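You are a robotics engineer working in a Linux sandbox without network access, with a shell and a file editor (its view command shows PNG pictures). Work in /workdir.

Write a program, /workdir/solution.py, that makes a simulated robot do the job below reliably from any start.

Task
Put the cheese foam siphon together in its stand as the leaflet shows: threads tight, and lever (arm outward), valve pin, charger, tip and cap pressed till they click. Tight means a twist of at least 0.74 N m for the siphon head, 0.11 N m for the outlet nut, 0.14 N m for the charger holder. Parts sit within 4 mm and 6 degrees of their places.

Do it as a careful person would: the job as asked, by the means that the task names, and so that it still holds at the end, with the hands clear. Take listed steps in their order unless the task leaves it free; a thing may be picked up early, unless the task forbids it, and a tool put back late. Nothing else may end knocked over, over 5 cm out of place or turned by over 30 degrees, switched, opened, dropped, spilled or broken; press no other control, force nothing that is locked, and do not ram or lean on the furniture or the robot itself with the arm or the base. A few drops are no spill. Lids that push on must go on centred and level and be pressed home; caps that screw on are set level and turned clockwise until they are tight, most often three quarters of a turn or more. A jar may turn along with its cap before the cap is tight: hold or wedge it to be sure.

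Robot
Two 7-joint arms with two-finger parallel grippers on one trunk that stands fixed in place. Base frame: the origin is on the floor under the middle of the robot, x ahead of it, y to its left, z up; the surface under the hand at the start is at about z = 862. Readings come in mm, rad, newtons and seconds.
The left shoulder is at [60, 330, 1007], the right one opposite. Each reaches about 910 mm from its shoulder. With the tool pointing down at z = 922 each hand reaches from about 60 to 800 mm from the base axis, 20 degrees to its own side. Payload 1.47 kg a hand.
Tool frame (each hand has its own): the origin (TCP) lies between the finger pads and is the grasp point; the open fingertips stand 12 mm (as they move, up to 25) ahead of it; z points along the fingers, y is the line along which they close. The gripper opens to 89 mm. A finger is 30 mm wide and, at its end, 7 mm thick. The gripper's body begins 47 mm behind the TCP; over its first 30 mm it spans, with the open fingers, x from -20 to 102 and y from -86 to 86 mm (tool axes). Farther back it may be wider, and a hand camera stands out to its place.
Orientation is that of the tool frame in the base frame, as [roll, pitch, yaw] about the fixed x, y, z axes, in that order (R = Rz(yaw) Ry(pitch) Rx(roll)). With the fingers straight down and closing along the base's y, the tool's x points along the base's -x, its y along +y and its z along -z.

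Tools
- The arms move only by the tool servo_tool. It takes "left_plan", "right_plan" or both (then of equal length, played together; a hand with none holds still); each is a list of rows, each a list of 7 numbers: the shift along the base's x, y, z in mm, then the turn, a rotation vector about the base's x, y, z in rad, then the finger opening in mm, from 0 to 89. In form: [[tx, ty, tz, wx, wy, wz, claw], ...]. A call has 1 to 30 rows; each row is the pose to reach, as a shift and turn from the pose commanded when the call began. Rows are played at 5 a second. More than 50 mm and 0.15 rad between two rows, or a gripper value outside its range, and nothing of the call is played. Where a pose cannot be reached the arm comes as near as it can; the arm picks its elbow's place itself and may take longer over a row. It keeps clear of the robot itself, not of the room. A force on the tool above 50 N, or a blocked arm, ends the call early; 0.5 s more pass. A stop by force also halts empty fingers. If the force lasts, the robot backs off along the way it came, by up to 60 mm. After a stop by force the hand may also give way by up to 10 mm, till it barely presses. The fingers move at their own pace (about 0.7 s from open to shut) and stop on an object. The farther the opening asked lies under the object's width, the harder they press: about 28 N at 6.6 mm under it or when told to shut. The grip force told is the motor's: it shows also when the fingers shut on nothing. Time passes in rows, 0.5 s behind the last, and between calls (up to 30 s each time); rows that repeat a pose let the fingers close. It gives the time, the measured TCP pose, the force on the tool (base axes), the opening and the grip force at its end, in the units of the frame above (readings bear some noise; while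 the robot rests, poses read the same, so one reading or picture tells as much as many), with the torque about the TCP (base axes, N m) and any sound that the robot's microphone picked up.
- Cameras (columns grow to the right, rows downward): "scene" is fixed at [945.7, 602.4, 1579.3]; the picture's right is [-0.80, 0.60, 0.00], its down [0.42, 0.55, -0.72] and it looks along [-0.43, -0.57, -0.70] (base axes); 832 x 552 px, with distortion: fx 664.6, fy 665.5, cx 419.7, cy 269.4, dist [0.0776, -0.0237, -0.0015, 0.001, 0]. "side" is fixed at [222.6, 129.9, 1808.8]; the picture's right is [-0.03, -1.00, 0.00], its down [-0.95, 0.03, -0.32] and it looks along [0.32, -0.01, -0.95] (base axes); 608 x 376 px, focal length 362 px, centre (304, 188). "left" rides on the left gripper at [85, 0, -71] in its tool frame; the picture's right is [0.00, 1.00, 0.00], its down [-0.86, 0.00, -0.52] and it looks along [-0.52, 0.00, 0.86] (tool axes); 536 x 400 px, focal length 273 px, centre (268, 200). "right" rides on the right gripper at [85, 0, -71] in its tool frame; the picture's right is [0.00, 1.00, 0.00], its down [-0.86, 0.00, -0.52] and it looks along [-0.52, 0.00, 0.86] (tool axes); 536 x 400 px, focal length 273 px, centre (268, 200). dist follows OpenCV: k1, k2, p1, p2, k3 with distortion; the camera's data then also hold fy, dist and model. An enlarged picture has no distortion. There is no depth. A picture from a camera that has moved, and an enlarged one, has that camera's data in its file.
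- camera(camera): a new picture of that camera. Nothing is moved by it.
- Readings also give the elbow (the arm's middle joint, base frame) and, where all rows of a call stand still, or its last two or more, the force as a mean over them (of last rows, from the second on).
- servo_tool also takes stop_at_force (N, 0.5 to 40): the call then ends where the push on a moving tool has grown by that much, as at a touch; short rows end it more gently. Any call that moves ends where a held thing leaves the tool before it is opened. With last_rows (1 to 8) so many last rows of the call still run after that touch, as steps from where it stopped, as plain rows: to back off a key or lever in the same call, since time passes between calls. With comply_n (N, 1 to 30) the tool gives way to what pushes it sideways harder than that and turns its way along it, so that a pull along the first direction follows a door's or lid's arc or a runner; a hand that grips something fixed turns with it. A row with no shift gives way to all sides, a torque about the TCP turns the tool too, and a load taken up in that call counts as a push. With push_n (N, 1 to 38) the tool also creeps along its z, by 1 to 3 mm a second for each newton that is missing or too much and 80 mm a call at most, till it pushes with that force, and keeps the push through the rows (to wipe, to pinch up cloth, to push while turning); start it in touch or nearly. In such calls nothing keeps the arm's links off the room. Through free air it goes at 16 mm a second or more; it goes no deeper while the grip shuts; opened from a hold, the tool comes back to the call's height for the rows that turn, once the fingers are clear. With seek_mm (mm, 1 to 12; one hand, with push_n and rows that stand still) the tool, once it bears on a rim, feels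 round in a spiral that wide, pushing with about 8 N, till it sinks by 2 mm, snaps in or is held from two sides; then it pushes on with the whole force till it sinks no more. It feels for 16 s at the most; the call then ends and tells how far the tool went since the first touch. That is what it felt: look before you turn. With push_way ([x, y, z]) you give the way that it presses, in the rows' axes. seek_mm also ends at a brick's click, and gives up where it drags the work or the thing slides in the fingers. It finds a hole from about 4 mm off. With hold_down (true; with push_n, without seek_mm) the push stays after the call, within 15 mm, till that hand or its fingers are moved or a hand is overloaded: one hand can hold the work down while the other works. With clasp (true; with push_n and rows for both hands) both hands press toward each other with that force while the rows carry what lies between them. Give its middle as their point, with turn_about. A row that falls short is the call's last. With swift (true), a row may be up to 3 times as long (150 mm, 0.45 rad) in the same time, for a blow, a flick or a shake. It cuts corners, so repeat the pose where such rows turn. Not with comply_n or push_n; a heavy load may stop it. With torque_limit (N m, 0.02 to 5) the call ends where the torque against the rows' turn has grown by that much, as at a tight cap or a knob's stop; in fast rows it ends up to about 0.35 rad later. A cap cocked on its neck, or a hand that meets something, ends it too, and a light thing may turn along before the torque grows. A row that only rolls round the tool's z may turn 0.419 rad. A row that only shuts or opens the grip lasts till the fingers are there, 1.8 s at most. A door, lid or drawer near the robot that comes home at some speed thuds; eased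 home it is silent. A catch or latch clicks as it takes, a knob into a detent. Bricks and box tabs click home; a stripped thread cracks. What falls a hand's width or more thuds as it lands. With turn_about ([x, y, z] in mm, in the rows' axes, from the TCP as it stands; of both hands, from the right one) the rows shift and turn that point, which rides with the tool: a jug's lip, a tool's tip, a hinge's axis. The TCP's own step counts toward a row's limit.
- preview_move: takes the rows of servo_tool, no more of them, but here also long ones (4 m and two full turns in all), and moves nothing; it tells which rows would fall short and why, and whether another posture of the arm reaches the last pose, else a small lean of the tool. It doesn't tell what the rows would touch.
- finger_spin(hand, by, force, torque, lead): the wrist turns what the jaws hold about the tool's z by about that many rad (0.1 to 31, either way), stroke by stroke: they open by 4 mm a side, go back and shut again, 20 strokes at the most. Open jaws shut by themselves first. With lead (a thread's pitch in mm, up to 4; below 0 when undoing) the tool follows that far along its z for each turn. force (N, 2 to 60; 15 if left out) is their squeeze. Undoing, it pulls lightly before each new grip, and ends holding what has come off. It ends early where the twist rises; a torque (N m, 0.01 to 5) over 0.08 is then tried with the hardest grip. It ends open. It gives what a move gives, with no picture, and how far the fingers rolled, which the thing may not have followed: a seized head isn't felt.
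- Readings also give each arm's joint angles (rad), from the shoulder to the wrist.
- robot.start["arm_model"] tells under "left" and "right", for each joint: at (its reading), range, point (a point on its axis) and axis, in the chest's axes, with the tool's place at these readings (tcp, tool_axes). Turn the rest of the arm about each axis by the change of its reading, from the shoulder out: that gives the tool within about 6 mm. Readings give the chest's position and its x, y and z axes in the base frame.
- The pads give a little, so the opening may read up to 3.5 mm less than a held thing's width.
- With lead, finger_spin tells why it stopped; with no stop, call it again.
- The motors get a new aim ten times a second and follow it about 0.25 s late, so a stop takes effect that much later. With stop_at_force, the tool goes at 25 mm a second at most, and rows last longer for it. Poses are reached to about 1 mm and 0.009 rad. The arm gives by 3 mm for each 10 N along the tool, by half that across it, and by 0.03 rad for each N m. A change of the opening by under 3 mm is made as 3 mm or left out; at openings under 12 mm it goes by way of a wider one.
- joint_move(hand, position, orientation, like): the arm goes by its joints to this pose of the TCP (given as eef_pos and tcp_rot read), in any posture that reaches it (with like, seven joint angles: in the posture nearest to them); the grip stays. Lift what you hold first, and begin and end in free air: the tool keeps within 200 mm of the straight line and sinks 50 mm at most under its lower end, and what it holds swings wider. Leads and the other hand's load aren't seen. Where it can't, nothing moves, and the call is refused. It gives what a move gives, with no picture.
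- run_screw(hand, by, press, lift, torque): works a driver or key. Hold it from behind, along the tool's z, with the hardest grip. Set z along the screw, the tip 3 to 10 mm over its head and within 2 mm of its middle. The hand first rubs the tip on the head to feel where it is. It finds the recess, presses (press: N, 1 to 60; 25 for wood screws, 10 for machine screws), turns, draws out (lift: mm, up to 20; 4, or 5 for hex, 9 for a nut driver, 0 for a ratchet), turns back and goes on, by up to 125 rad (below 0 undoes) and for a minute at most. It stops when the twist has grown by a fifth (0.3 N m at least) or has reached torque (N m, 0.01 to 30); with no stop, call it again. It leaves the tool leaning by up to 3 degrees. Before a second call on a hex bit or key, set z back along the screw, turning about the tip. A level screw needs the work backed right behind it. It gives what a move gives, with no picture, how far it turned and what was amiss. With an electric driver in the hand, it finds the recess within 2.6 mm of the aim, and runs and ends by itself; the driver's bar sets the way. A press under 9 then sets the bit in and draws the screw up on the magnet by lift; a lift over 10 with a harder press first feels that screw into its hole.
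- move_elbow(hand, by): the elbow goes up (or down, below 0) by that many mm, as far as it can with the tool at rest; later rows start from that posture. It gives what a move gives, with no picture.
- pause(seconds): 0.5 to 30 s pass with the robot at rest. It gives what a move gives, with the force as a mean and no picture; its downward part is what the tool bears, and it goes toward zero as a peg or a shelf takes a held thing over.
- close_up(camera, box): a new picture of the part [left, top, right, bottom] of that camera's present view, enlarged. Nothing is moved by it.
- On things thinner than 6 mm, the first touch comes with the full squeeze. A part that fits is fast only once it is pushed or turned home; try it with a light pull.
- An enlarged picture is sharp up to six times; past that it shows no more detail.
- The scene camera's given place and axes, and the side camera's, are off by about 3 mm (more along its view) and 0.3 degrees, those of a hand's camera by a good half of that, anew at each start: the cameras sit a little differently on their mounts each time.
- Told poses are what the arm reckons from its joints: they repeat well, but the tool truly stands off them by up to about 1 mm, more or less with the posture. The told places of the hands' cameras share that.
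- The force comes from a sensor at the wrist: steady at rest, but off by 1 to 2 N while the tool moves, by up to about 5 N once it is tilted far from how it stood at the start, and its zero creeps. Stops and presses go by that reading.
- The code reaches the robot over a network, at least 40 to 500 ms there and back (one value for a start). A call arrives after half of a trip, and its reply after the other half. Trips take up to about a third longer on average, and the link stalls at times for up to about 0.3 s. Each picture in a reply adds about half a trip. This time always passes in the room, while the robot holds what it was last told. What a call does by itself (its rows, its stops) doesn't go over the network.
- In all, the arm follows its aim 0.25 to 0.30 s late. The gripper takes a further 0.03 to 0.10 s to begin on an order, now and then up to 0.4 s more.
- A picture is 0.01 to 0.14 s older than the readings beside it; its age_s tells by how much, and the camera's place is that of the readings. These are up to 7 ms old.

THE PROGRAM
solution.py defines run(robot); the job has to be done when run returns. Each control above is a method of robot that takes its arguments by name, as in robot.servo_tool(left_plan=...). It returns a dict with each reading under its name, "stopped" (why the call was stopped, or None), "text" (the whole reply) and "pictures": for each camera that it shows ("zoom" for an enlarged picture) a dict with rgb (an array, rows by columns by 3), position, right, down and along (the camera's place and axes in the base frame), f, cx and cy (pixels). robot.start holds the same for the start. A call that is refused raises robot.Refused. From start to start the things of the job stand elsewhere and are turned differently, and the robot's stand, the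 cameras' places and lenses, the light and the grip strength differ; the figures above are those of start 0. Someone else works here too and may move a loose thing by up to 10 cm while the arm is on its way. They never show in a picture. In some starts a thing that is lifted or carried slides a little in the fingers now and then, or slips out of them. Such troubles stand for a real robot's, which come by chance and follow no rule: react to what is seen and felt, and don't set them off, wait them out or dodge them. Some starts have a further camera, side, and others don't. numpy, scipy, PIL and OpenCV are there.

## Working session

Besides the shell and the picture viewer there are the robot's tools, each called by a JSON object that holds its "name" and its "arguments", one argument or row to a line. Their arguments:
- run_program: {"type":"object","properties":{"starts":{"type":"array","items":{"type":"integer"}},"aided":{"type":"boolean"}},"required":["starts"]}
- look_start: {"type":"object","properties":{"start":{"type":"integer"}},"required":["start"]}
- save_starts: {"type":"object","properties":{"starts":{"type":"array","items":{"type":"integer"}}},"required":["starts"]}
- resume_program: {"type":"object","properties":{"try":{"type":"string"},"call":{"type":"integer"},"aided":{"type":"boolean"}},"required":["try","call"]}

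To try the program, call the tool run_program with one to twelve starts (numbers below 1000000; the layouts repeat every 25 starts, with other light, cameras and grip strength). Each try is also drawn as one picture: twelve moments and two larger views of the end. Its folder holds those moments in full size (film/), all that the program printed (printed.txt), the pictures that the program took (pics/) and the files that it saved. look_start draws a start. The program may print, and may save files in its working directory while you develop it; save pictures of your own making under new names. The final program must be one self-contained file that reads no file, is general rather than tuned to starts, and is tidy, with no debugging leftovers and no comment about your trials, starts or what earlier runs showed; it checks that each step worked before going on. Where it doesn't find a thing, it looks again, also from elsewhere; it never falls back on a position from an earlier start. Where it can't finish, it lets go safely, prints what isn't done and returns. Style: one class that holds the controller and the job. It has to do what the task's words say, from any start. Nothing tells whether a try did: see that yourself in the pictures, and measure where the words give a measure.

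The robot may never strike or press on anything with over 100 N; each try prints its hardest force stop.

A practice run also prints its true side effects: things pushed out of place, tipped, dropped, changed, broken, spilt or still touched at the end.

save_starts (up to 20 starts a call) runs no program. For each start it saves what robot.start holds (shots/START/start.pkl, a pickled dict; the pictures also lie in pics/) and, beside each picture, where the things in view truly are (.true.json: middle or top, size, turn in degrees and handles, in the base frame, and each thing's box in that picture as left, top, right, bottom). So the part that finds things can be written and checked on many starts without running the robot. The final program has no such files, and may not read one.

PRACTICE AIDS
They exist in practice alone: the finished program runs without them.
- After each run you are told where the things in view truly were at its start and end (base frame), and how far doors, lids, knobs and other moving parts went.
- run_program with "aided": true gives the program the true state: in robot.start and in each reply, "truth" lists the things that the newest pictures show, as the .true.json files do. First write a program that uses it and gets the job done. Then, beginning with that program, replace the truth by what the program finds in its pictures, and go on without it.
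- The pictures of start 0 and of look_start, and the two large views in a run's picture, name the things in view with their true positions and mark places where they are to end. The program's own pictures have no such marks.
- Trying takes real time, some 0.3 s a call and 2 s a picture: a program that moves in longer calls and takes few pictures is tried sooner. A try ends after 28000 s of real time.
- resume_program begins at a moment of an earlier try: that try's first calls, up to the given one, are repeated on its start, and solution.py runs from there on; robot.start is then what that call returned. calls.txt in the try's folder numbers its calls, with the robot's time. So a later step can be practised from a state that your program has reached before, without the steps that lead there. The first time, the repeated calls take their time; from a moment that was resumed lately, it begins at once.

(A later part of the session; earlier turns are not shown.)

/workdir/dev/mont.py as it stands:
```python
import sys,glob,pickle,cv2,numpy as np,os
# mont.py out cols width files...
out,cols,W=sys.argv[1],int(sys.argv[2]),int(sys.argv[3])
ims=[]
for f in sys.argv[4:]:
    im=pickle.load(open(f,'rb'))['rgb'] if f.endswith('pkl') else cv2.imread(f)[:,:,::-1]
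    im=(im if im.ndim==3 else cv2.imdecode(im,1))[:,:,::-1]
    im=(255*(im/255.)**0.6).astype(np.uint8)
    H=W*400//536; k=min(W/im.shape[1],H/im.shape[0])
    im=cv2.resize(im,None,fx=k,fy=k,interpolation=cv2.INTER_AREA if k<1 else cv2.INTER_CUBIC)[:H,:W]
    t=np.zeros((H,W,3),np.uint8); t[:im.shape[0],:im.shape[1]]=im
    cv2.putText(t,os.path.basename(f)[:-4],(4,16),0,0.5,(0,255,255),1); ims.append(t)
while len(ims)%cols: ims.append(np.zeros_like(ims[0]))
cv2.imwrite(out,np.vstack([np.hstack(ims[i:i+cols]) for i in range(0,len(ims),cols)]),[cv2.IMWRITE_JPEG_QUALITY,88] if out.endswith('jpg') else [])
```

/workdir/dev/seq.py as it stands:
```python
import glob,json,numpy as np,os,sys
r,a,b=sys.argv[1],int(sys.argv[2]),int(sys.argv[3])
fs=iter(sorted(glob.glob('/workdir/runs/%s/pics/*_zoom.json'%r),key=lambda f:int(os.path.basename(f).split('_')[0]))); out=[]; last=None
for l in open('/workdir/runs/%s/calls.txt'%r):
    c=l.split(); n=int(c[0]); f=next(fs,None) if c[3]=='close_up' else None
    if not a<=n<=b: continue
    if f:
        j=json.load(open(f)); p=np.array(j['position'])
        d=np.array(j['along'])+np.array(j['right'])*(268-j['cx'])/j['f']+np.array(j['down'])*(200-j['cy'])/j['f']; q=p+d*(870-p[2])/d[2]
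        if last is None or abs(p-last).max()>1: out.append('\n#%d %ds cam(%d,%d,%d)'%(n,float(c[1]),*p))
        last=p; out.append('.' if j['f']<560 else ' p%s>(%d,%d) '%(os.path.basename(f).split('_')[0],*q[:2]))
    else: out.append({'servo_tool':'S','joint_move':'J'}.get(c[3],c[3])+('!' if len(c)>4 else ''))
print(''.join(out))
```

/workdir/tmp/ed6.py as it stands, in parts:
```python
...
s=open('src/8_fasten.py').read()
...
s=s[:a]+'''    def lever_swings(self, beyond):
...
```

{"name": "run_program", "arguments": {
  "starts": [271,272,273,274,275,277,279,280]
}}

```text
start 271: the program ran to its end; ended at 1200 s after 742 calls; force stops 0; side effects: none; picture: runs/060_start271/film.png
truly, at the start (base frame, mm): siphon stand middle [507.0, -14.0, 881.0], turned -98.0 degrees; siphon bottle middle [656.0, -68.0, 934.0], turned -100.0 degrees; neck sieve middle [728.0, 47.0, 871.0], turned -36.0 degrees; head gasket middle [700.0, 145.0, 867.0], turned 167.0 degrees; siphon head middle [584.0, 156.0, 884.0], turned -94.0 degrees; siphon lever middle [277.0, -214.0, 868.0], turned 178.0 degrees; brass valve pin middle [362.0, 33.0, 866.0], turned -134.0 degrees; outlet nut middle [351.0, -49.0, 873.0], turned 61.0 degrees; gas charger middle [354.0, -260.0, 876.0], turned 129.0 degrees; charger holder middle [549.0, -169.0, 875.0], turned 129.0 degrees; foam tip middle [381.0, -134.0, 871.0], turned 149.0 degrees; tip cap middle [486.0, 133.0, 871.0], turned -1.0 degrees; small drying block middle [438.0, -235.0, 878.0], turned -142.0 degrees
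truly, at the end (base frame, mm): siphon stand middle [487.0, -34.0, 881.0], turned -98.0 degrees; siphon bottle middle [487.0, -34.0, 942.0], turned -63.0 degrees; neck sieve middle [487.0, -34.0, 1010.0], turned -42.0 degrees; head gasket middle [486.0, -34.0, 1018.0], turned 152.0 degrees; siphon head middle [487.0, -34.0, 1025.0], turned 64.0 degrees; siphon lever middle [516.0, -51.0, 1031.0], turned 64.0 degrees; brass valve pin middle [479.0, -49.0, 1050.0], turned 87.0 degrees; outlet nut middle [479.0, -49.0, 1057.0], turned 178.0 degrees; gas charger middle [493.0, -20.0, 1067.0], turned -117.0 degrees; charger holder middle [493.0, -20.0, 1074.0], turned -94.0 degrees; foam tip middle [479.0, -49.0, 1088.0], turned -99.0 degrees; tip cap middle [479.0, -49.0, 1104.0], turned 6.0 degrees; small drying block middle [438.0, -235.0, 878.0], turned -142.0 degrees
The head is tight at 0.97 N m.
The lever is pressed home, with a click.
The pin is pressed home, with a click.
The nut is tight at 0.18 N m.
The charger is pressed home, with a click.
The holder is tight at 0.22 N m.
The tip is pressed home, with a click.
The cap is pressed home, with a click.
The siphon is put together.

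start 272: the program ran to its end; ended at 1283 s after 751 calls; force stops 0; side effects: none; picture: runs/060_start272/film.png
truly, at the start (base frame, mm): siphon stand middle [370.0, -23.0, 881.0], turned -65.0 degrees; siphon bottle middle [586.0, 80.0, 934.0], turned -129.0 degrees; neck sieve middle [733.0, 73.0, 871.0], turned -78.0 degrees; head gasket middle [522.0, 199.0, 867.0], turned -4.0 degrees; siphon head middle [732.0, 182.0, 884.0], turned -54.0 degrees; siphon lever middle [521.0, -238.0, 868.0], turned -171.0 degrees; brass valve pin middle [633.0, 190.0, 866.0], turned -90.0 degrees; outlet nut middle [632.0, 12.0, 873.0], turned -64.0 degrees; gas charger middle [466.0, -110.0, 871.0], turned 163.0 degrees; charger holder middle [540.0, -41.0, 875.0], turned 144.0 degrees; foam tip middle [620.0, -124.0, 871.0], turned 114.0 degrees; tip cap middle [655.0, -59.0, 871.0], turned -132.0 degrees; small drying block middle [476.0, -193.0, 878.0], turned -135.0 degrees
truly, at the end (base frame, mm): siphon stand middle [370.0, -23.0, 881.0], turned -65.0 degrees; siphon bottle middle [369.0, -23.0, 942.0], turned -28.0 degrees; neck sieve middle [369.0, -24.0, 1010.0], turned -39.0 degrees; head gasket middle [370.0, -24.0, 1018.0], turned 37.0 degrees; siphon head middle [369.0, -23.0, 1025.0], turned 158.0 degrees; siphon lever middle [384.0, 7.0, 1031.0], turned 158.0 degrees; brass valve pin middle [385.0, -30.0, 1050.0], turned 45.0 degrees; outlet nut middle [385.0, -30.0, 1057.0], turned -57.0 degrees; gas charger middle [355.0, -18.0, 1067.0], turned -143.0 degrees; charger holder middle [355.0, -18.0, 1074.0], turned 76.0 degrees; foam tip middle [385.0, -30.0, 1088.0], turned -37.0 degrees; tip cap middle [385.0, -30.0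, 1104.0], turned 15.0 degrees; small drying block middle [476.0, -193.0, 878.0], turned -135.0 degrees
The head is tight at 1.01 N m.
The lever is pressed home, with a click.
The pin is pressed home, with a click.
The nut is tight at 0.19 N m.
The charger is pressed home, with a click.
The holder is tight at 0.23 N m.
The tip is pressed home, with a click.
The cap is pressed home, with a click.
The siphon is put together.

start 273: the program ran to its end; ended at 1161 s after 690 calls; force stops 0; side effects: none; picture: runs/060_start273/film.png
truly, at the start (base frame, mm): siphon stand middle [501.0, -28.0, 881.0], turned 133.0 degrees; siphon bottle middle [628.0, 82.0, 934.0], turned -43.0 degrees; neck sieve middle [686.0, 159.0, 871.0], turned 57.0 degrees; head gasket middle [622.0, 203.0, 867.0], turned 153.0 degrees; siphon head middle [658.0, -41.0, 884.0], turned 116.0 degrees; siphon lever middle [341.0, -37.0, 868.0], turned -81.0 degrees; brass valve pin middle [493.0, 152.0, 866.0], turned 10.0 degrees; outlet nut middle [385.0, -70.0, 873.0], turned -94.0 degrees; gas charger middle [528.0, -145.0, 871.0], turned 112.0 degrees; charger holder middle [359.0, -232.0, 875.0], turned -166.0 degrees; foam tip middle [296.0, -198.0, 871.0], turned 32.0 degrees; tip cap middle [306.0, -92.0, 871.0], turned -32.0 degrees; small drying block middle [525.0, -212.0, 878.0], turned -132.0 degrees
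truly, at the end (base frame, mm): siphon stand middle [501.0, -28.0, 881.0], turned 133.0 degrees; siphon bottle middle [500.0, -28.0, 942.0], turned -44.0 degrees; neck sieve middle [500.0, -28.0, 1010.0], turned 25.0 degrees; head gasket middle [500.0, -28.0, 1018.0], turned 107.0 degrees; siphon head middle [500.0, -28.0, 1025.0], turned -70.0 degrees; siphon lever middle [467.0, -37.0, 1031.0], turned -70.0 degrees; brass valve pin middle [494.0, -12.0, 1050.0], turned 48.0 degrees; outlet nut middle [494.0, -12.0, 1057.0], turned -33.0 degrees; gas charger middle [505.0, -42.0, 1067.0], turned -72.0 degrees; charger holder middle [505.0, -42.0, 1074.0], turned -94.0 degrees; foam tip middle [494.0, -12.0, 1088.0], turned 111.0 degrees; tip cap middle [494.0, -12.0, 1104.0], turned 49.0 degrees; small drying block middle [525.0, -212.0, 878.0], turned -132.0 degrees
The head is tight at 1.06 N m.
The lever is pressed home, with a click.
The pin is pressed home, with a click.
The nut is tight at 0.19 N m.
The charger is pressed home, with a click.
The holder is tight at 0.24 N m.
The tip is pressed home, with a click.
The cap is pressed home, with a click.
The siphon is put together.

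start 274: the program ran to its end; ended at 1324 s after 780 calls; force stops 0; side effects: none; picture: runs/060_start274/film.png
truly, at the start (base frame, mm): siphon stand middle [409.0, -77.0, 881.0], turned -134.0 degrees; siphon bottle middle [620.0, -8.0, 934.0], turned -131.0 degrees; neck sieve middle [738.0, 277.0, 871.0], turned 53.0 degrees; head gasket middle [639.0, 241.0, 867.0], turned -62.0 degrees; siphon head middle [476.0, 42.0, 884.0], turned -75.0 degrees; siphon lever middle [493.0, -141.0, 873.0], turned -129.0 degrees; brass valve pin middle [500.0, -31.0, 866.0], turned -28.0 degrees; outlet nut middle [773.0, 95.0, 873.0], turned -67.0 degrees; gas charger middle [414.0, -218.0, 871.0], turned 114.0 degrees; charger holder middle [530.0, -240.0, 875.0], turned 66.0 degrees; foam tip middle [350.0, -176.0, 871.0], turned -170.0 degrees; tip cap middle [535.0, 82.0, 871.0], turned 109.0 degrees; small drying block middle [526.0, -126.0, 878.0], turned -140.0 degrees
truly, at the end (base frame, mm): siphon stand middle [410.0, -77.0, 881.0], turned -134.0 degrees; siphon bottle middle [411.0, -77.0, 942.0], turned -155.0 degrees; neck sieve middle [411.0, -78.0, 1010.0], turned -65.0 degrees; head gasket middle [412.0, -78.0, 1018.0], turned -151.0 degrees; siphon head middle [411.0, -77.0, 1025.0], turned 44.0 degrees; siphon lever middle [432.0, -103.0, 1031.0], turned 44.0 degrees; brass valve pin middle [399.0, -89.0, 1050.0], turned 57.0 degrees; outlet nut middle [399.0, -89.0, 1057.0], turned -58.0 degrees; gas charger middle [422.0, -67.0, 1067.0], turned -46.0 degrees; charger holder middle [422.0, -66.0, 1074.0], turned -40.0 degrees; foam tip middle [399.0, -89.0, 1088.0], turned -100.0 degrees; tip cap middle [399.0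, -89.0, 1104.0], turned 179.0 degrees
The head has slipped from the fingers.
The head is tight at 1.09 N m.
The lever is pressed home, with a click.
The pin is pressed home, with a click.
The nut is tight at 0.20 N m.
The charger is pressed home, with a click.
The holder is tight at 0.23 N m.
The tip is pressed home, with a click.
The cap is pressed home, with a click.
The siphon is put together.

start 275: the program ran to its end; ended at 1270 s after 734 calls; force stops 0; side effects: none; picture: runs/060_start275/film.png
truly, at the start (base frame, mm): siphon stand middle [494.0, 105.0, 881.0], turned 10.0 degrees; siphon bottle middle [791.0, 278.0, 934.0], turned -74.0 degrees; neck sieve middle [822.0, 172.0, 871.0], turned -28.0 degrees; head gasket middle [695.0, 217.0, 867.0], turned 59.0 degrees; siphon head middle [656.0, 135.0, 884.0], turned 135.0 degrees; siphon lever middle [633.0, -83.0, 868.0], turned 147.0 degrees; brass valve pin middle [491.0, -64.0, 866.0], turned 75.0 degrees; outlet nut middle [614.0, -33.0, 873.0], turned 93.0 degrees; gas charger middle [306.0, -104.0, 871.0], turned 146.0 degrees; charger holder middle [338.0, -17.0, 875.0], turned 37.0 degrees; foam tip middle [406.0, -157.0, 871.0], turned 119.0 degrees; tip cap middle [388.0, -69.0, 871.0], turned 2.0 degrees; small drying block middle [511.0, -158.0, 878.0], turned -135.0 degrees
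truly, at the end (base frame, mm): siphon stand middle [494.0, 105.0, 881.0], turned 10.0 degrees; siphon bottle middle [493.0, 104.0, 942.0], turned 33.0 degrees; neck sieve middle [494.0, 104.0, 1010.0], turned 113.0 degrees; head gasket middle [494.0, 103.0, 1018.0], turned -151.0 degrees; siphon head middle [493.0, 104.0, 1025.0], turned 103.0 degrees; siphon lever middle [526.0, 108.0, 1031.0], turned 102.0 degrees; brass valve pin middle [497.0, 87.0, 1050.0], turned -105.0 degrees; outlet nut middle [497.0, 87.0, 1057.0], turned 160.0 degrees; gas charger middle [490.0, 119.0, 1067.0], turned 90.0 degrees; charger holder middle [490.0, 119.0, 1074.0], turned 109.0 degrees; foam tip middle [497.0, 87.0, 1088.0], turned -80.0 degrees; tip cap middle [497.0, 87.0, 1104.0], turned -47.0 degrees
The head is tight at 1.00 N m.
The lever is pressed home, with a click.
The pin is pressed home, with a click.
The nut is tight at 0.23 N m.
The charger is pressed home, with a click.
The holder is tight at 0.22 N m.
The tip is pressed home, with a click.
The cap is pressed home, with a click.
The siphon is put together.

start 277: the program ran to its end; ended at 1293 s after 766 calls; force stops 0; side effects: none; picture: runs/060_start277/film.png
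truly, at the start (base frame, mm): siphon stand middle [563.0, -36.0, 881.0], turned -139.0 degrees; siphon bottle middle [813.0, 0.0, 934.0], turned 5.0 degrees; neck sieve middle [658.0, 164.0, 871.0], turned 106.0 degrees; head gasket middle [474.0, 44.0, 867.0], turned -44.0 degrees; siphon head middle [691.0, 42.0, 884.0], turned -104.0 degrees; siphon lever middle [405.0, -116.0, 868.0], turned 109.0 degrees; brass valve pin middle [531.0, 73.0, 866.0], turned 1.0 degrees; outlet nut middle [737.0, -51.0, 873.0], turned 78.0 degrees; gas charger middle [546.0, -257.0, 871.0], turned -74.0 degrees; charger holder middle [676.0, -107.0, 875.0], turned -160.0 degrees; foam tip middle [438.0, -4.0, 871.0], turned 102.0 degrees; tip cap middle [355.0, -43.0, 871.0], turned -77.0 degrees; small drying block middle [489.0, -241.0, 878.0], turned -129.0 degrees
truly, at the end (base frame, mm): siphon stand middle [512.0, -81.0, 881.0], turned -139.0 degrees; siphon bottle middle [513.0, -82.0, 942.0], turned 109.0 degrees; neck sieve middle [513.0, -82.0, 1010.0], turned 141.0 degrees; head gasket middle [513.0, -81.0, 1018.0], turned 3.0 degrees; siphon head middle [513.0, -82.0, 1025.0], turned 102.0 degrees; siphon lever middle [546.0, -78.0, 1031.0], turned 102.0 degrees; brass valve pin middle [517.0, -98.0, 1050.0], turned -118.0 degrees; outlet nut middle [517.0, -98.0, 1057.0], turned 158.0 degrees; gas charger middle [510.0, -67.0, 1067.0], turned 117.0 degrees; charger holder middle [510.0, -67.0, 1074.0], turned -76.0 degrees; foam tip middle [517.0, -98.0, 1088.0], turned -77.0 degrees; tip cap middle [517.0, -98.0, 1104.0], turned -22.0 degrees; small drying block middle [489.0, -241.0, 878.0], turned -129.0 degrees
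The head is tight at 0.91 N m.
The lever is pressed home, with a click.
The pin is pressed home, with a click.
The nut is tight at 0.23 N m.
The charger is pressed home, with a click.
The holder is tight at 0.22 N m.
The tip is pressed home, with a click.
The cap is pressed home, with a click.
The siphon is put together.

start 279: the program ran to its end; ended at 1096 s after 661 calls; force stops 0; side effects: none; picture: runs/060_start279/film.png
truly, at the start (base frame, mm): siphon stand middle [390.0, -50.0, 881.0], turned -90.0 degrees; siphon bottle middle [277.0, 100.0, 934.0], turned 89.0 degrees; neck sieve middle [425.0, 180.0, 871.0], turned 136.0 degrees; head gasket middle [367.0, 109.0, 867.0], turned 169.0 degrees; siphon head middle [257.0, 7.0, 884.0], turned 109.0 degrees; siphon lever middle [520.0, 52.0, 868.0], turned -67.0 degrees; brass valve pin middle [310.0, -23.0, 866.0], turned 170.0 degrees; outlet nut middle [256.0, -269.0, 873.0], turned 179.0 degrees; gas charger middle [513.0, -82.0, 871.0], turned -152.0 degrees; charger holder middle [296.0, -110.0, 875.0], turned 92.0 degrees; foam tip middle [543.0, -188.0, 871.0], turned -111.0 degrees; tip cap middle [373.0, -188.0, 871.0], turned 40.0 degrees; small drying block middle [473.0, -250.0, 878.0], turned -90.0 degrees; leaflet middle [707.0, -65.0, 983.0], turned -91.0 degrees
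truly, at the end (base frame, mm): siphon stand middle [390.0, -50.0, 881.0], turned -90.0 degrees; siphon bottle middle [389.0, -50.0, 942.0], turned 55.0 degrees; neck sieve middle [389.0, -50.0, 1010.0], turned 100.0 degrees; head gasket middle [389.0, -50.0, 1018.0], turned 147.0 degrees; siphon head middle [389.0, -50.0, 1025.0], turned -99.0 degrees; siphon lever middle [356.0, -42.0, 1031.0], turned -99.0 degrees; brass valve pin middle [392.0, -33.0, 1050.0], turned 41.0 degrees; outlet nut middle [392.0, -33.0, 1057.0], turned 159.0 degrees; gas charger middle [387.0, -65.0, 1067.0], turned -85.0 degrees; charger holder middle [387.0, -65.0, 1074.0], turned -74.0 degrees; foam tip middle [392.0, -33.0, 1088.0], turned 79.0 degrees; tip cap middle [392.0, -33.0, 1104.0], turned 99.0 degrees; small drying block middle [473.0, -250.0, 878.0], turned -90.0 degrees
The head is tight at 1.09 N m.
The lever is pressed home, with a click.
The pin is pressed home, with a click.
The nut is tight at 0.19 N m.
The charger is pressed home, with a click.
The holder is tight at 0.21 N m.
The tip is pressed home, with a click.
The cap is pressed home, with a click.
The siphon is put together.

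start 280: the program ran to its end; ended at 409 s after 257 calls; force stops 0; side effects: none; picture: runs/060_start280/film.png
truly, at the start (base frame, mm): siphon stand middle [513.0, 6.0, 881.0], turned -142.0 degrees; siphon bottle middle [616.0, -84.0, 934.0], turned 100.0 degrees; neck sieve middle [394.0, 79.0, 871.0], turned -178.0 degrees; head gasket middle [734.0, 32.0, 867.0], turned 93.0 degrees; siphon head middle [792.0, 165.0, 884.0], turned -62.0 degrees; siphon lever middle [508.0, -236.0, 868.0], turned -56.0 degrees; brass valve pin middle [647.0, 32.0, 866.0], turned -172.0 degrees; outlet nut middle [685.0, 249.0, 873.0], turned 4.0 degrees; gas charger middle [318.0, -43.0, 871.0], turned 21.0 degrees; charger holder middle [394.0, -117.0, 875.0], turned -171.0 degrees; foam tip middle [558.0, 158.0, 871.0], turned 21.0 degrees; tip cap middle [614.0, 170.0, 871.0], turned -71.0 degrees; small drying block middle [453.0, -228.0, 878.0], turned -130.0 degrees
truly, at the end (base frame, mm): siphon stand middle [481.0, -25.0, 881.0], turned -142.0 degrees; siphon bottle middle [480.0, -24.0, 942.0], turned 113.0 degrees; neck sieve middle [484.0, -22.0, 1028.0], turned -32.0 degrees; head gasket middle [180.0, 21.0, 51.0], turned 153.0 degrees; siphon head middle [792.0, 165.0, 884.0], turned -62.0 degrees; siphon lever middle [508.0, -236.0, 868.0], turned -56.0 degrees; brass valve pin middle [647.0, 32.0, 866.0], turned -172.0 degrees; outlet nut middle [685.0, 249.0, 873.0], turned 4.0 degrees; gas charger middle [322.0, -53.0, 871.0], turned -69.0 degrees; charger holder middle [394.0, -117.0, 875.0], turned -171.0 degrees; foam tip middle [558.0, 158.0, 871.0], turned 21.0 degrees; tip cap middle [614.0, 170.0, 871.0],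 turned -71.0 degrees; small drying block middle [453.0, -228.0, 878.0], turned -130.0 degrees
Not fitted: gasket, head, lever, pin, nut, charger, holder, tip, cap
```

View /workdir/runs/060_start280/film.png

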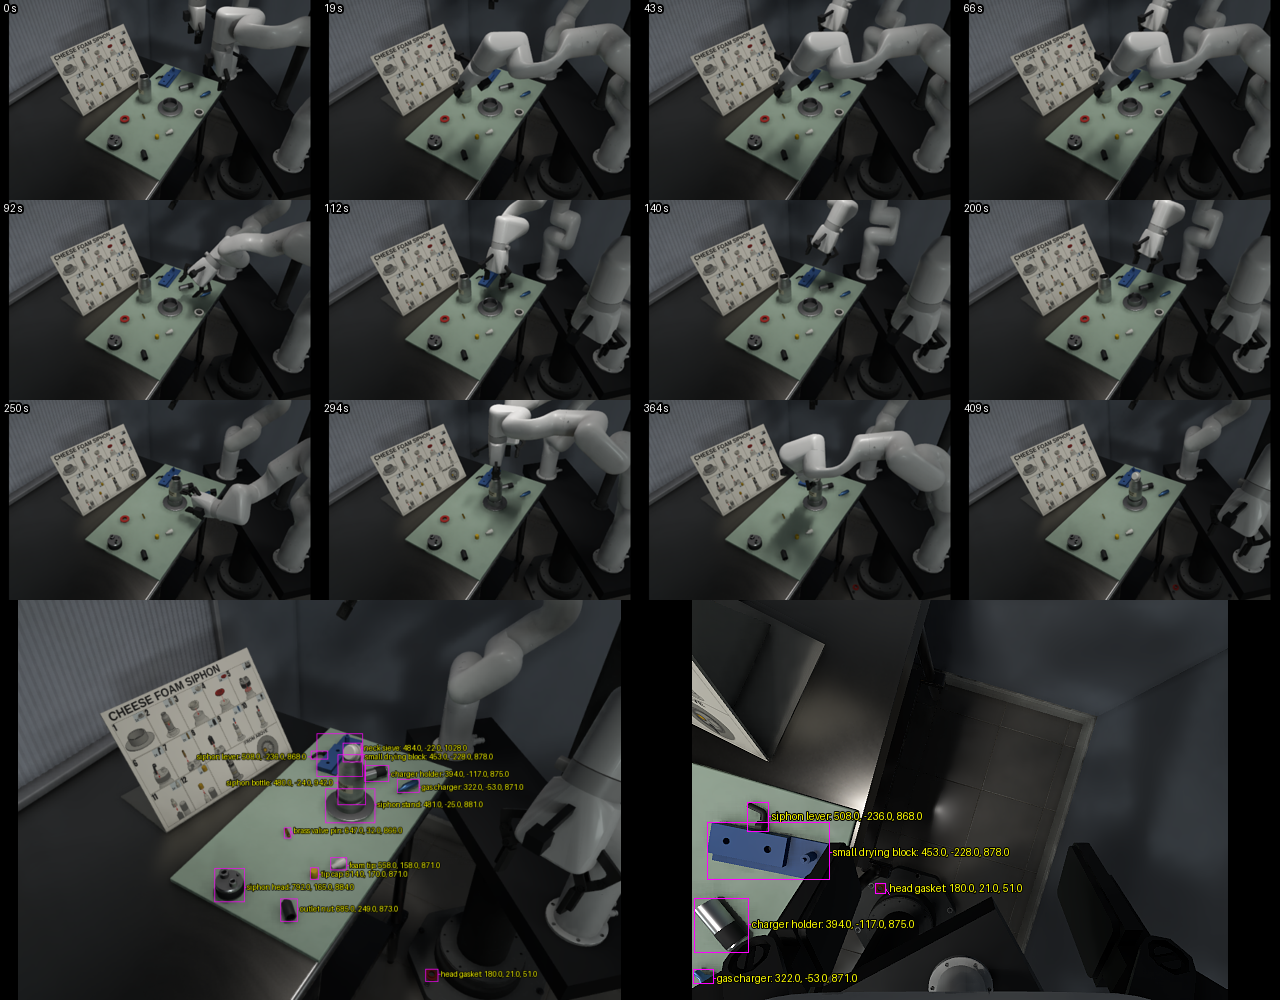

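```bash
cd /workdir; python dev/seq.py 060_start280 110 260 | cut -c1-160; cat runs/060_start280/printed.txt; grep -v "servo_tool$\|joint_move$\|close_up$" runs/060_start280/calls.txt | head
cat tmp/src_v8/*.py dev/hook.py > dev/soldev.py; OMP_NUM_THREADS=1 python dev/audit.py 6 | cut -c1-400; cat src/*.py dev/hook.py > dev/soldev.py
```

```text
#110 204s cam(559,-229,940).SSSSSJJS
#119 216s cam(473,-131,989).JJ
#122 221s cam(639,36,987).JJJJ
#127 231s cam(353,85,991).SSSSSJJJJ
#137 254s cam(459,98,1067).JJ
#140 259s cam(314,-23,995).SJJ
#144 265s cam(475,52,1021) p173>(394,82) SSSSSJJS
#153 280s cam(560,-48,1132) p183>(365,20) SJJ
#157 287s cam(509,-186,1078) p187>(392,464) JJJJ
#162 296s cam(309,-167,1094) p193>(872,301) SSSSSJJJ
#171 310s cam(421,-127,1136) p203>(548,93) J
#173 312s cam(543,-126,1136) p205>(412,96) SJ
#176 317s cam(664,-85,957) p208>(732,29) SSSSSJJS
#185 331s cam(484,-133,1077) p218>(477,346) SJ
#188 335s cam(609,85,1079) p221>(85,-348) JJJJ
#193 343s cam(352,85,1082) p226>(881,-356) SSSSSJJJJ
#203 359s cam(500,99,1145) p237>(452,-165) JJ
#206 363s cam(621,31,1108) p240>(251,-101) J
#208 366s cam(675,125,1241)....SJJ
#215 372s cam(439,-107,1241)....J
#220 375s cam(785,97,1182)....J
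#225 378s cam(469,-235,1182)....J
#230 382s cam(646,239,1182)....JJ
#236 387s cam(311,-78,1181)....J
#241 391s cam(623,-64,1181)....J
#246 394s cam(486,77,1181)....JJJ
#253 401s cam(458,-139,1145) p289>(504,122) J
#255 404s cam(357,-21,1142) p292>(623,-21) JJ
Not fitted: gasket, head, lever, pin, nut, charger, holder, tip, cap
6 | bot r0.2/-60 | sie r0.4/0 | gas r0.5/0 | hea l0.9/15 | lev r1.3/90 | pin r1.8/-90 | nut r1.1/90 | cha -inf/0! ~cha -inf/0! FAIL-make_room | cha -inf/0! ~cha -inf/0! FAIL-make_room | cha -inf/0! ~cha -inf/0! FAIL-make_room | cha -inf/0! ~cha -inf/0! FAIL-make_room | cha -inf/0! Not fitted: charger, holder, tip, cap c 283
```

```bash
cd /workdir; P=runs/060_start280/pics; python dev/mont.py tmp/m280.jpg 4 400 $P/183_zoom.png $P/187_zoom.png $P/193_zoom.png $P/203_zoom.png $P/205_zoom.png $P/208_zoom.png $P/218_zoom.png $P/221_zoom.png $P/226_zoom.png $P/237_zoom.png $P/240_zoom.png $P/289_zoom.png; sed -n '184,204p' runs/060_start280/calls.txt | tr '\n' ';'; sed -n '152,171p' runs/060_start280/calls.txt | tr '\n' ';'
```

```text
184 330.9 s servo_tool;185 331.0 s close_up;186 332.7 s servo_tool;187 334.9 s joint_move;188 335.1 s close_up;189 337.4 s joint_move;190 339.3 s joint_move;191 341.1 s joint_move;192 343.0 s joint_move;193 343.2 s close_up;194 345.3 s servo_tool;195 346.3 s servo_tool;196 348.3 s servo_tool;197 349.7 s servo_tool;198 351.0 s servo_tool;199 353.2 s joint_move;200 355.3 s joint_move;201 357.2 s joint_move;202 359.0 s joint_move;203 359.2 s close_up;204 361.5 s joint_move;152 280.7 s servo_tool;153 280.9 s close_up;154 283.2 s servo_tool;155 285.2 s joint_move;156 287.1 s joint_move;157 287.3 s close_up;158 289.9 s joint_move;159 292.1 s joint_move;160 294.2 s joint_move;161 296.3 s joint_move;162 296.5 s close_up;163 298.4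 s servo_tool;164 299.4 s servo_tool;165 302.3 s servo_tool;166 303.5 s servo_tool;167 304.8 s servo_tool;168 306.5 s joint_move;169 308.3 s joint_move;170 310.1 s joint_move;171 310.3 s close_up;
```

View /workdir/tmp/m280.jpg

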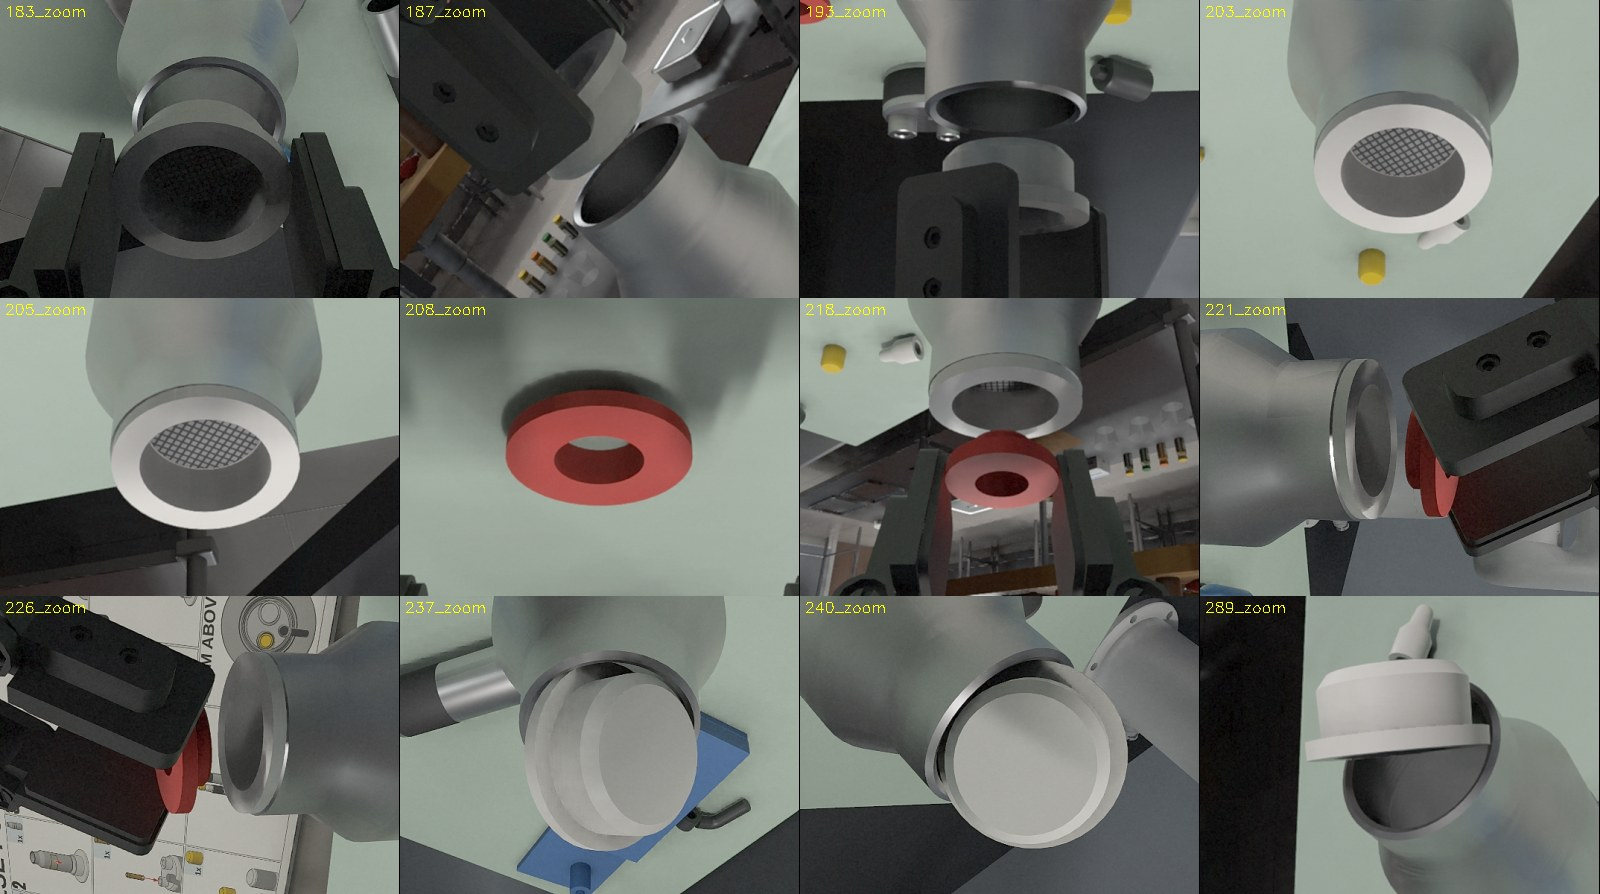

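```bash
cd /workdir; cat > solution.py <<'E'
import numpy as np, cv2
from scipy.spatial.transform import Rotation
def run(robot):
    st=robot.start; n=[0]
    def show(tag,r):
        print(tag,{k[6:]:r[k] for k in r if k.startswith('right_') and 'joint' not in k and 'elbow' not in k},r.get('stopped'),[l for l in r.get('text','').split('\n') if 'heard' in l])
    def pic(tag):
        p=robot.camera(camera='left')['pictures']['left']
        d=np.array([480,-24,1022.])-p['position']; z=d@p['along']; u=p['f']*(d@p['right'])/z+p['cx']; v=p['f']*(d@p['down'])/z+p['cy']
        r=robot.close_up(camera='left',box=[int(max(u-80,0)),int(max(v-60,0)),int(min(u+80,536)),int(min(v+60,400))])
        cv2.imwrite('s%d_%s.png'%(n[0],tag),r['pictures']['zoom']['rgb'][:,:,::-1]); n[0]+=1
        print('  ',[(t['name'],t['centre'],t['tilt']) for t in r.get('truth',[]) if t['name'].split()[-1] in('sieve','gasket')])
    show('start',st); pic('low')
    r=robot.servo_tool(right_plan=[[0,0,0,0,0,0,54]]); show('open',r); pic('open')
    z=Rotation.from_euler('xyz',r['right_tcp_rot']).as_matrix()[:,2]; print(z)
    r=robot.servo_tool(right_plan=[[*map(float,-15*k*z),0,0,0,54] for k in (1,2,3)]); show('back',r); pic('back')
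E
```

```text
(no output)
```

{"name": "resume_program", "arguments": {
  "try": "060_start280",
  "call": 196,
  "aided": true
}}

```text
start 280: the program ran to its end; ended at 353 s after 8 calls; force stops 0; side effects: none; picture: runs/061_start280/film.png
truly, at the start (base frame, mm): siphon stand middle [513.0, 6.0, 881.0], turned -142.0 degrees; siphon bottle middle [616.0, -84.0, 934.0], turned 100.0 degrees; neck sieve middle [394.0, 79.0, 871.0], turned -178.0 degrees; head gasket middle [734.0, 32.0, 867.0], turned 93.0 degrees; siphon head middle [792.0, 165.0, 884.0], turned -62.0 degrees; siphon lever middle [508.0, -236.0, 868.0], turned -56.0 degrees; brass valve pin middle [647.0, 32.0, 866.0], turned -172.0 degrees; outlet nut middle [685.0, 249.0, 873.0], turned 4.0 degrees; gas charger middle [318.0, -43.0, 871.0], turned 21.0 degrees; charger holder middle [394.0, -117.0, 875.0], turned -171.0 degrees; foam tip middle [558.0, 158.0, 871.0], turned 21.0 degrees; tip cap middle [614.0, 170.0, 871.0], turned -71.0 degrees; small drying block middle [453.0, -228.0, 878.0], turned -130.0 degrees
truly, at the end (base frame, mm): siphon stand middle [481.0, -25.0, 881.0], turned -142.0 degrees; siphon bottle middle [480.0, -24.0, 942.0], turned 113.0 degrees; neck sieve middle [481.0, -24.0, 1010.0], turned -177.0 degrees; head gasket middle [481.0, -25.0, 1018.0], turned 130.0 degrees; siphon head middle [792.0, 165.0, 884.0], turned -62.0 degrees; siphon lever middle [508.0, -236.0, 868.0], turned -56.0 degrees; brass valve pin middle [647.0, 32.0, 866.0], turned -172.0 degrees; outlet nut middle [685.0, 249.0, 873.0], turned 4.0 degrees; gas charger middle [318.0, -43.0, 871.0], turned 21.0 degrees; charger holder middle [394.0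, -117.0, 875.0], turned -171.0 degrees; foam tip middle [558.0, 158.0, 871.0], turned 21.0 degrees; tip cap middle [614.0, 170.0, 871.0], turned -71.0 degrees; small drying block middle [453.0, -228.0, 878.0], turned -130.0 degrees; leaflet middle [801.0, -245.0, 983.0], turned -146.0 degrees
start {'eef_pos': [481.0, -26.5, 1048.3], 'tcp_rot': [-3.141, 0.531, -1.548], 'contact_force': [0.5, -0.5, 0.8], 'ft_torque': [0.03, 0.05, 0.04], 'gripper_width': 29.5, 'grasp_force': 5.5} stopped in row 5 (right hand): the force on the tool changed by as much as was asked; the commanded pose now lies on the row's line, as far along as the tool got []
   [('neck sieve', [481.0, -24.0, 1010.0], 0), ('head gasket', [481.0, -24.0, 1019.0], 2)]
open {'eef_pos': [480.9, -26.5, 1048.3], 'tcp_rot': [-3.141, 0.531, -1.548], 'contact_force': [0.5, -0.2, 0.3], 'mean force': [0.52, -0.22, 0.27], 'ft_torque': [0.0, 0.05, 0.04], 'gripper_width': 53.6, 'grasp_force': 0.1} None []
   [('neck sieve', [481.0, -24.0, 1010.0], 0), ('head gasket', [481.0, -25.0, 1018.0], 0)]
[-0.01095046  0.50627774 -0.86230095]
back {'eef_pos': [481.4, -49.5, 1087.2], 'tcp_rot': [-3.14, 0.531, -1.55], 'contact_force': [0.2, -0.1, 0.5], 'ft_torque': [-0.04, 0.01, 0.01], 'gripper_width': 53.6, 'grasp_force': 0.1} None []
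   [('neck sieve', [481.0, -24.0, 1010.0], 0), ('head gasket', [481.0, -25.0, 1018.0], 0)]
```

```bash
cd /workdir; cp solution.py dev/stub_gasket.py; dev/mk; R=$(ls -d runs/*_start280 | tail -1); echo $R; python dev/mont.py tmp/m280b.jpg 3 500 $R/s*_*.png
```

```text
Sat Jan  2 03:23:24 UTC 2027
runs/061_start280
```

View /workdir/tmp/m280b.jpg

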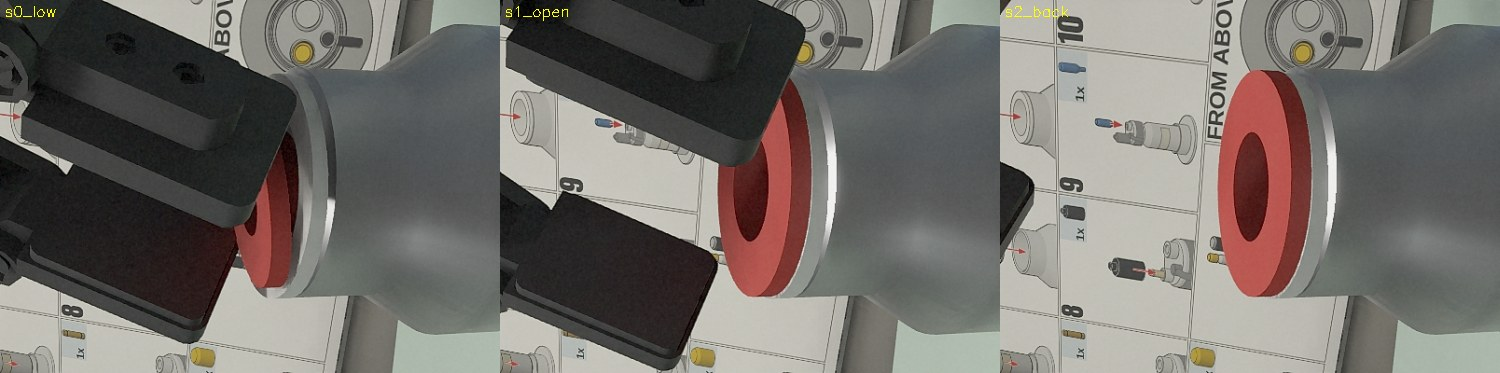

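```bash
cd /workdir; cat > solution.py <<'E'
def run(robot):
    r=robot.camera(camera='scene')
    for h in ('left','right'): print(h,r[h+'_eef_pos'],r[h+'_tcp_rot'],r[h+'_joint angles'],r[h+'_gripper_width'])
    print([(t['name'],t['centre'],t['tilt']) for t in r.get('truth',[]) if t['name'].split()[-1] in('sieve','gasket')], robot.start.get('text','')[:300])
E
cp solution.py dev/stub_state.py; sed -n 150,327p src/2_plan.py
```

```text
        """
        routes = routes[:, None] if routes.ndim == 3 else routes
        opening = self.opening(hand) if opening is None else opening
        solved = [self.posture(hand, routes, swing, flip) for swing in (0, -0.35, 0.35, -0.7, 0.7) for flip in (1, -1)]
        joints, strain = (np.stack(column, 1) for column in zip(*solved))
        cost = strain.max(-1) + np.reshape(costs, (-1, 1)) + 0.12 * size(joints[:, :, 0] - self.joints(hand))
        cost[abs(np.diff(joints[..., 3:], axis=2)).max((2, 3), initial=0) > 1.3] = np.inf
        order = np.argsort(cost.min(1))[:np.isfinite(cost.min(1)).sum()]
        obstacles = self.obstacles(hand, ignore)
        ranked = []
        for first in range(0, len(order), keep):
            batch = order[first:first + keep]
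            if ranked and cost[batch[0]].min() > min(ranked)[0]:
                break
            gaps = np.min([self.hand_clearance(tools, opening, obstacles, load)
                           for tools in routes[batch].swapaxes(0, 1)], 0)
            if grasp:
                beside = self.obstacles(hand, (*ignore, grasp[0]))
                for pose, width in enumerate(grasp[1:], 1 - len(grasp)):
                    gaps = np.minimum(gaps, self.hand_clearance(routes[batch, pose], width, beside))
            route, style = np.nonzero(np.isfinite(cost[batch]) & (gaps > room)[:, None])
            if len(route):
                chosen = joints[batch[route], style]
                arm = self.arm_clearance(hand, chosen.reshape(-1, 7), obstacles).reshape(len(route), -1).min(1)
                total = (cost[batch[route], style] + 1.5 * np.exp((room - gaps[route]) / (3 + abs(room)))
                         + np.exp(-np.maximum(arm, 0) / 15))
                ranked += [(c, i, tuple(q)) for c, i, q, gap in zip(total, batch[route], chosen[:, 0], arm) if gap > 3]
        return sorted(ranked)

    def foresee(self, hand, routes, ignore=(), **options):
        """Rate routes as they will be once the other hand is out of the way."""
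        return self.rank(hand, routes, ignore=(*ignore, OTHER[hand]), **options)

    def effort(self, hand, routes, **options):
        return min(self.foresee(hand, routes, **options), default=[np.inf])[0]

    def clearance(self, hand, joints, obstacles):
        """The room round hand, load and arm at each set of joint angles."""
        tools = self.links(hand, joints)[0]
        return np.minimum(self.hand_clearance(tools, self.opening(hand), obstacles, self.held[hand]),
                          self.arm_clearance(hand, joints, obstacles) + 12)

    def leg_cost(self, hand, start, end, obstacles):
        """The cost of a straight move of the joints, higher for a load near the mat's edge; inf if it is not clear."""
        path = np.linspace(start, end, 4 + int(abs(end - start).sum() / 0.09))
        points = place(self.links(hand, path)[0])
        gaps = self.clearance(hand, path, obstacles)
        needed = np.minimum(np.minimum(gaps[0] - 2 + 0.15 * size(points - points[0]),
                                       gaps[-1] - 2 + 0.15 * size(points - points[-1])), 22)
        if (gaps < needed).any() or points[:, 0].min() < min(150, *points[[0, -1], 0]) - 1:
            return np.inf
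        margins = self.mat_margin(points)
        risk = np.mean(np.maximum(100 - margins, 0) ** 2) / 1200 if self.held[hand] else 0
        return 0.6 + abs(end - start).max() + risk * (0.3 + abs(end - start).max()) + max(-margins.min(), 0) / 1000

    def detours(self, hand, start, goal, extra):
        """Joint angles that a way from start to goal may pass through: the obvious ones and so many random ones."""
        nodes, random = [], np.random.default_rng(extra)
        for joints in (start, goal, (start + goal) / 2):
            tool = self.links(hand, joints)[0]
            inward = unit((self.shoulder[hand] - place(tool)) * (1, 1, 0))
            high = max(MAT_Z + 320 - tool[2, 3], 110) * Z
            steps = [70 * Z, -80 * axis(tool), high / 2 + 40 * Z, high, high + 120 * inward, 50 * Z + 130 * inward]
            if self.held[hand]:
                ahead = (20 - carry(inverse(self.mat), place(tool))[0]) * axis(self.mat, 0)
                steps += [ahead + 30 * Z, ahead + high / 2 + 40 * Z]
            steps += list(random.normal(40 * Z, 80, (extra // 4, 3)))
            nodes += [self.follow(hand, joints, step) for step in steps]
        for one, two in random.choice(nodes, (extra, 2)):
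            mixed = one + random.random(7) * (two - one) + random.normal(0, 0.3, 7)
            nodes.append(np.clip(mixed, *(self.limits[hand] + JOINT_SPARE).T))
        return nodes

    def find_path(self, hand, goal, extra):
        """Joint angles to pass through on a clear way to the goal's, or None."""
        nodes = [self.joints(hand), goal] + self.detours(hand, self.joints(hand), goal, extra)
        obstacles = self.obstacles(hand)
        gaps = self.clearance(hand, np.array(nodes), obstacles)
        nodes = [node for i, node in enumerate(nodes) if i < 2 or gaps[i] > 18 and abs(node[5]) > 0.25]
        queue, settled = [(0.0, 0.0, True, [0])], set()
        while queue:
            _, cost, checked, path = heapq.heappop(queue)
            if path[-1] in settled:
                continue
            here = nodes[path[-1]]
            if not checked:
                cost += self.leg_cost(hand, nodes[path[-2]], here, obstacles)
                if np.isfinite(cost):
                    heapq.heappush(queue, (cost + abs(nodes[1] - here).max(), cost, True, path))
                continue
            if path[-1] == 1:
                return [nodes[i] for i in path[1:]]
            settled.add(path[-1])
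            for i, node in enumerate(nodes):
                guess = cost + 0.6 + abs(node - here).max() + abs(nodes[1] - node).max()
                heapq.heappush(queue, (guess, cost, False, path + [i]))
        return None

    def follow(self, hand, joints, step):
        """Joint angles near to the given ones that shift the tool by about this step."""
        goal = shift(step) @ self.links(hand, joints)[0]
        low, high = (self.limits[hand] + JOINT_SPARE).T
        for _ in range(8):
            tools = self.links(hand, joints + np.r_[np.zeros((1, 7)), 1e-4 * np.eye(7)])[0]
            misses = np.c_[(place(goal) - place(tools)) / 150,
                           Rotation.from_matrix(goal[:3, :3] @ tools[:, :3, :3].swapaxes(1, 2)).as_rotvec()]
            slopes = (misses[0] - misses[1:]) / 1e-4
            change = slopes @ np.linalg.solve(slopes.T @ slopes + 0.03 * np.eye(6), misses[0])
            joints = np.clip(joints + change / max(1, abs(change).max() / 0.3), low, high)
        return joints

    def swing(self, hand, joints):
        """Move the joints to these angles, in parts where the way is long or bent; tells whether they got there."""
        path = np.linspace(self.joints(hand), joints, 13)
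        tools = self.links(hand, path)[0]
        points = place(tools)
        between = max(path[[6, 5, 7, 4, 8]], key=lambda angles: min(abs(angles[5]), 0.3))
        length = max(size(points - np.linspace(points[0], points[-1], len(path))).max() / 45,
                     abs(joints - path[0]).max() / 1.4)
        if length > (1 if abs(between[5]) > 0.25 else 3) or points[:, 2].min() < points[[0, -1], 2].min() - 35:
            return self.swing(hand, between) and self.swing(hand, joints)
        try:
            reply = self.command("joint_move", hand=hand, position=points[-1].tolist(), like=joints.tolist(),
                                 orientation=angles(tools[-1]))
        except self.robot.Refused:
            if abs(joints - path[0]).max() > 0.8:
                return False
            reply = self.slide(hand, tools[-1], pace=10, stop_at_force=8)
        self.aimed[hand] = place(self.tool(hand))
        return (not reply["stopped"] and size(place(self.tool(hand)) - points[-1]) < 10
                and abs(self.joints(hand) - joints)[3:].max() < 0.6)

    def reach(self, hand, routes, costs=0.0, **options):
        """Go on a clear way to the first pose of the best route that can be reached; returns its index, or None."""
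        ranked, loaded = self.rank(hand, routes, costs, **options), bool(self.held[hand])
        for choice, extra in ((0, 0), (2, 0), (0, 40), (6, 0), (1, 44), (15, 48), (40, 52), (90, 56), (0, 100)):
            path = choice < len(ranked) and self.find_path(hand, np.array(ranked[choice][2]), extra)
            if not path:
                continue
            arrived = all(self.swing(hand, joints) for joints in path)
            if self.holds(hand) != loaded:
                break
            if size(self.force(hand)) > 16:
                self.nudge(hand, 30 * unit(self.force(hand)), pace=10)
                break
            if arrived:
                return ranked[choice][1]
        return None

    def park(self, hand, insist=True):
        """Take the hand out to its own side, clear of the work; if need be, the other hand makes way for it."""
        side = np.sign(self.shoulder[hand][1])
        angle, radius, lean = grid(side * np.array([0.2, 0.5, 0.8]), (300, 350), (0, 0.5))
        spots = self.shoulder[hand] + radius[:, None] * heading(angle) + 150 * Z
        if size(spots - place(self.tool(hand))).min() < 20:
            return
        tools = shift(spots) @ turn(Z, angle) @ turn(Y, -lean) @ turn(X, np.pi)
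        if self.reach(hand, tools, abs(angle - 0.5 * side), load=self.held[hand]) is None and insist:
            self.park(OTHER[hand], False)
            self.park(hand, False)

    def set_jaws(self, hand, opening):
        """Bring the empty fingers to this opening, where nothing is in their way; tells whether they got there."""
        before, tools, obstacles = self.opening(hand), self.tool(hand)[None], self.obstacles(hand)
        if self.claw[hand] == opening and abs(before - opening) < 2:
            return True
        gaps = [self.hand_clearance(tools, step, obstacles)[0] for step in np.linspace(before, opening, 9)]
        for crowded in (min(gaps) < min(gaps[0] - 1, 8), True):
            if crowded:
                self.park(hand)
            self.nudge(hand, claw=opening)
            if self.opening(hand) < opening + 5:
                return True
            self.nudge(hand, claw=before)
        return False

    def bring(self, routes, opening, **options):
        """Bring the hand that suits them better to the best of the routes; returns the hand and what reach returns."""
```

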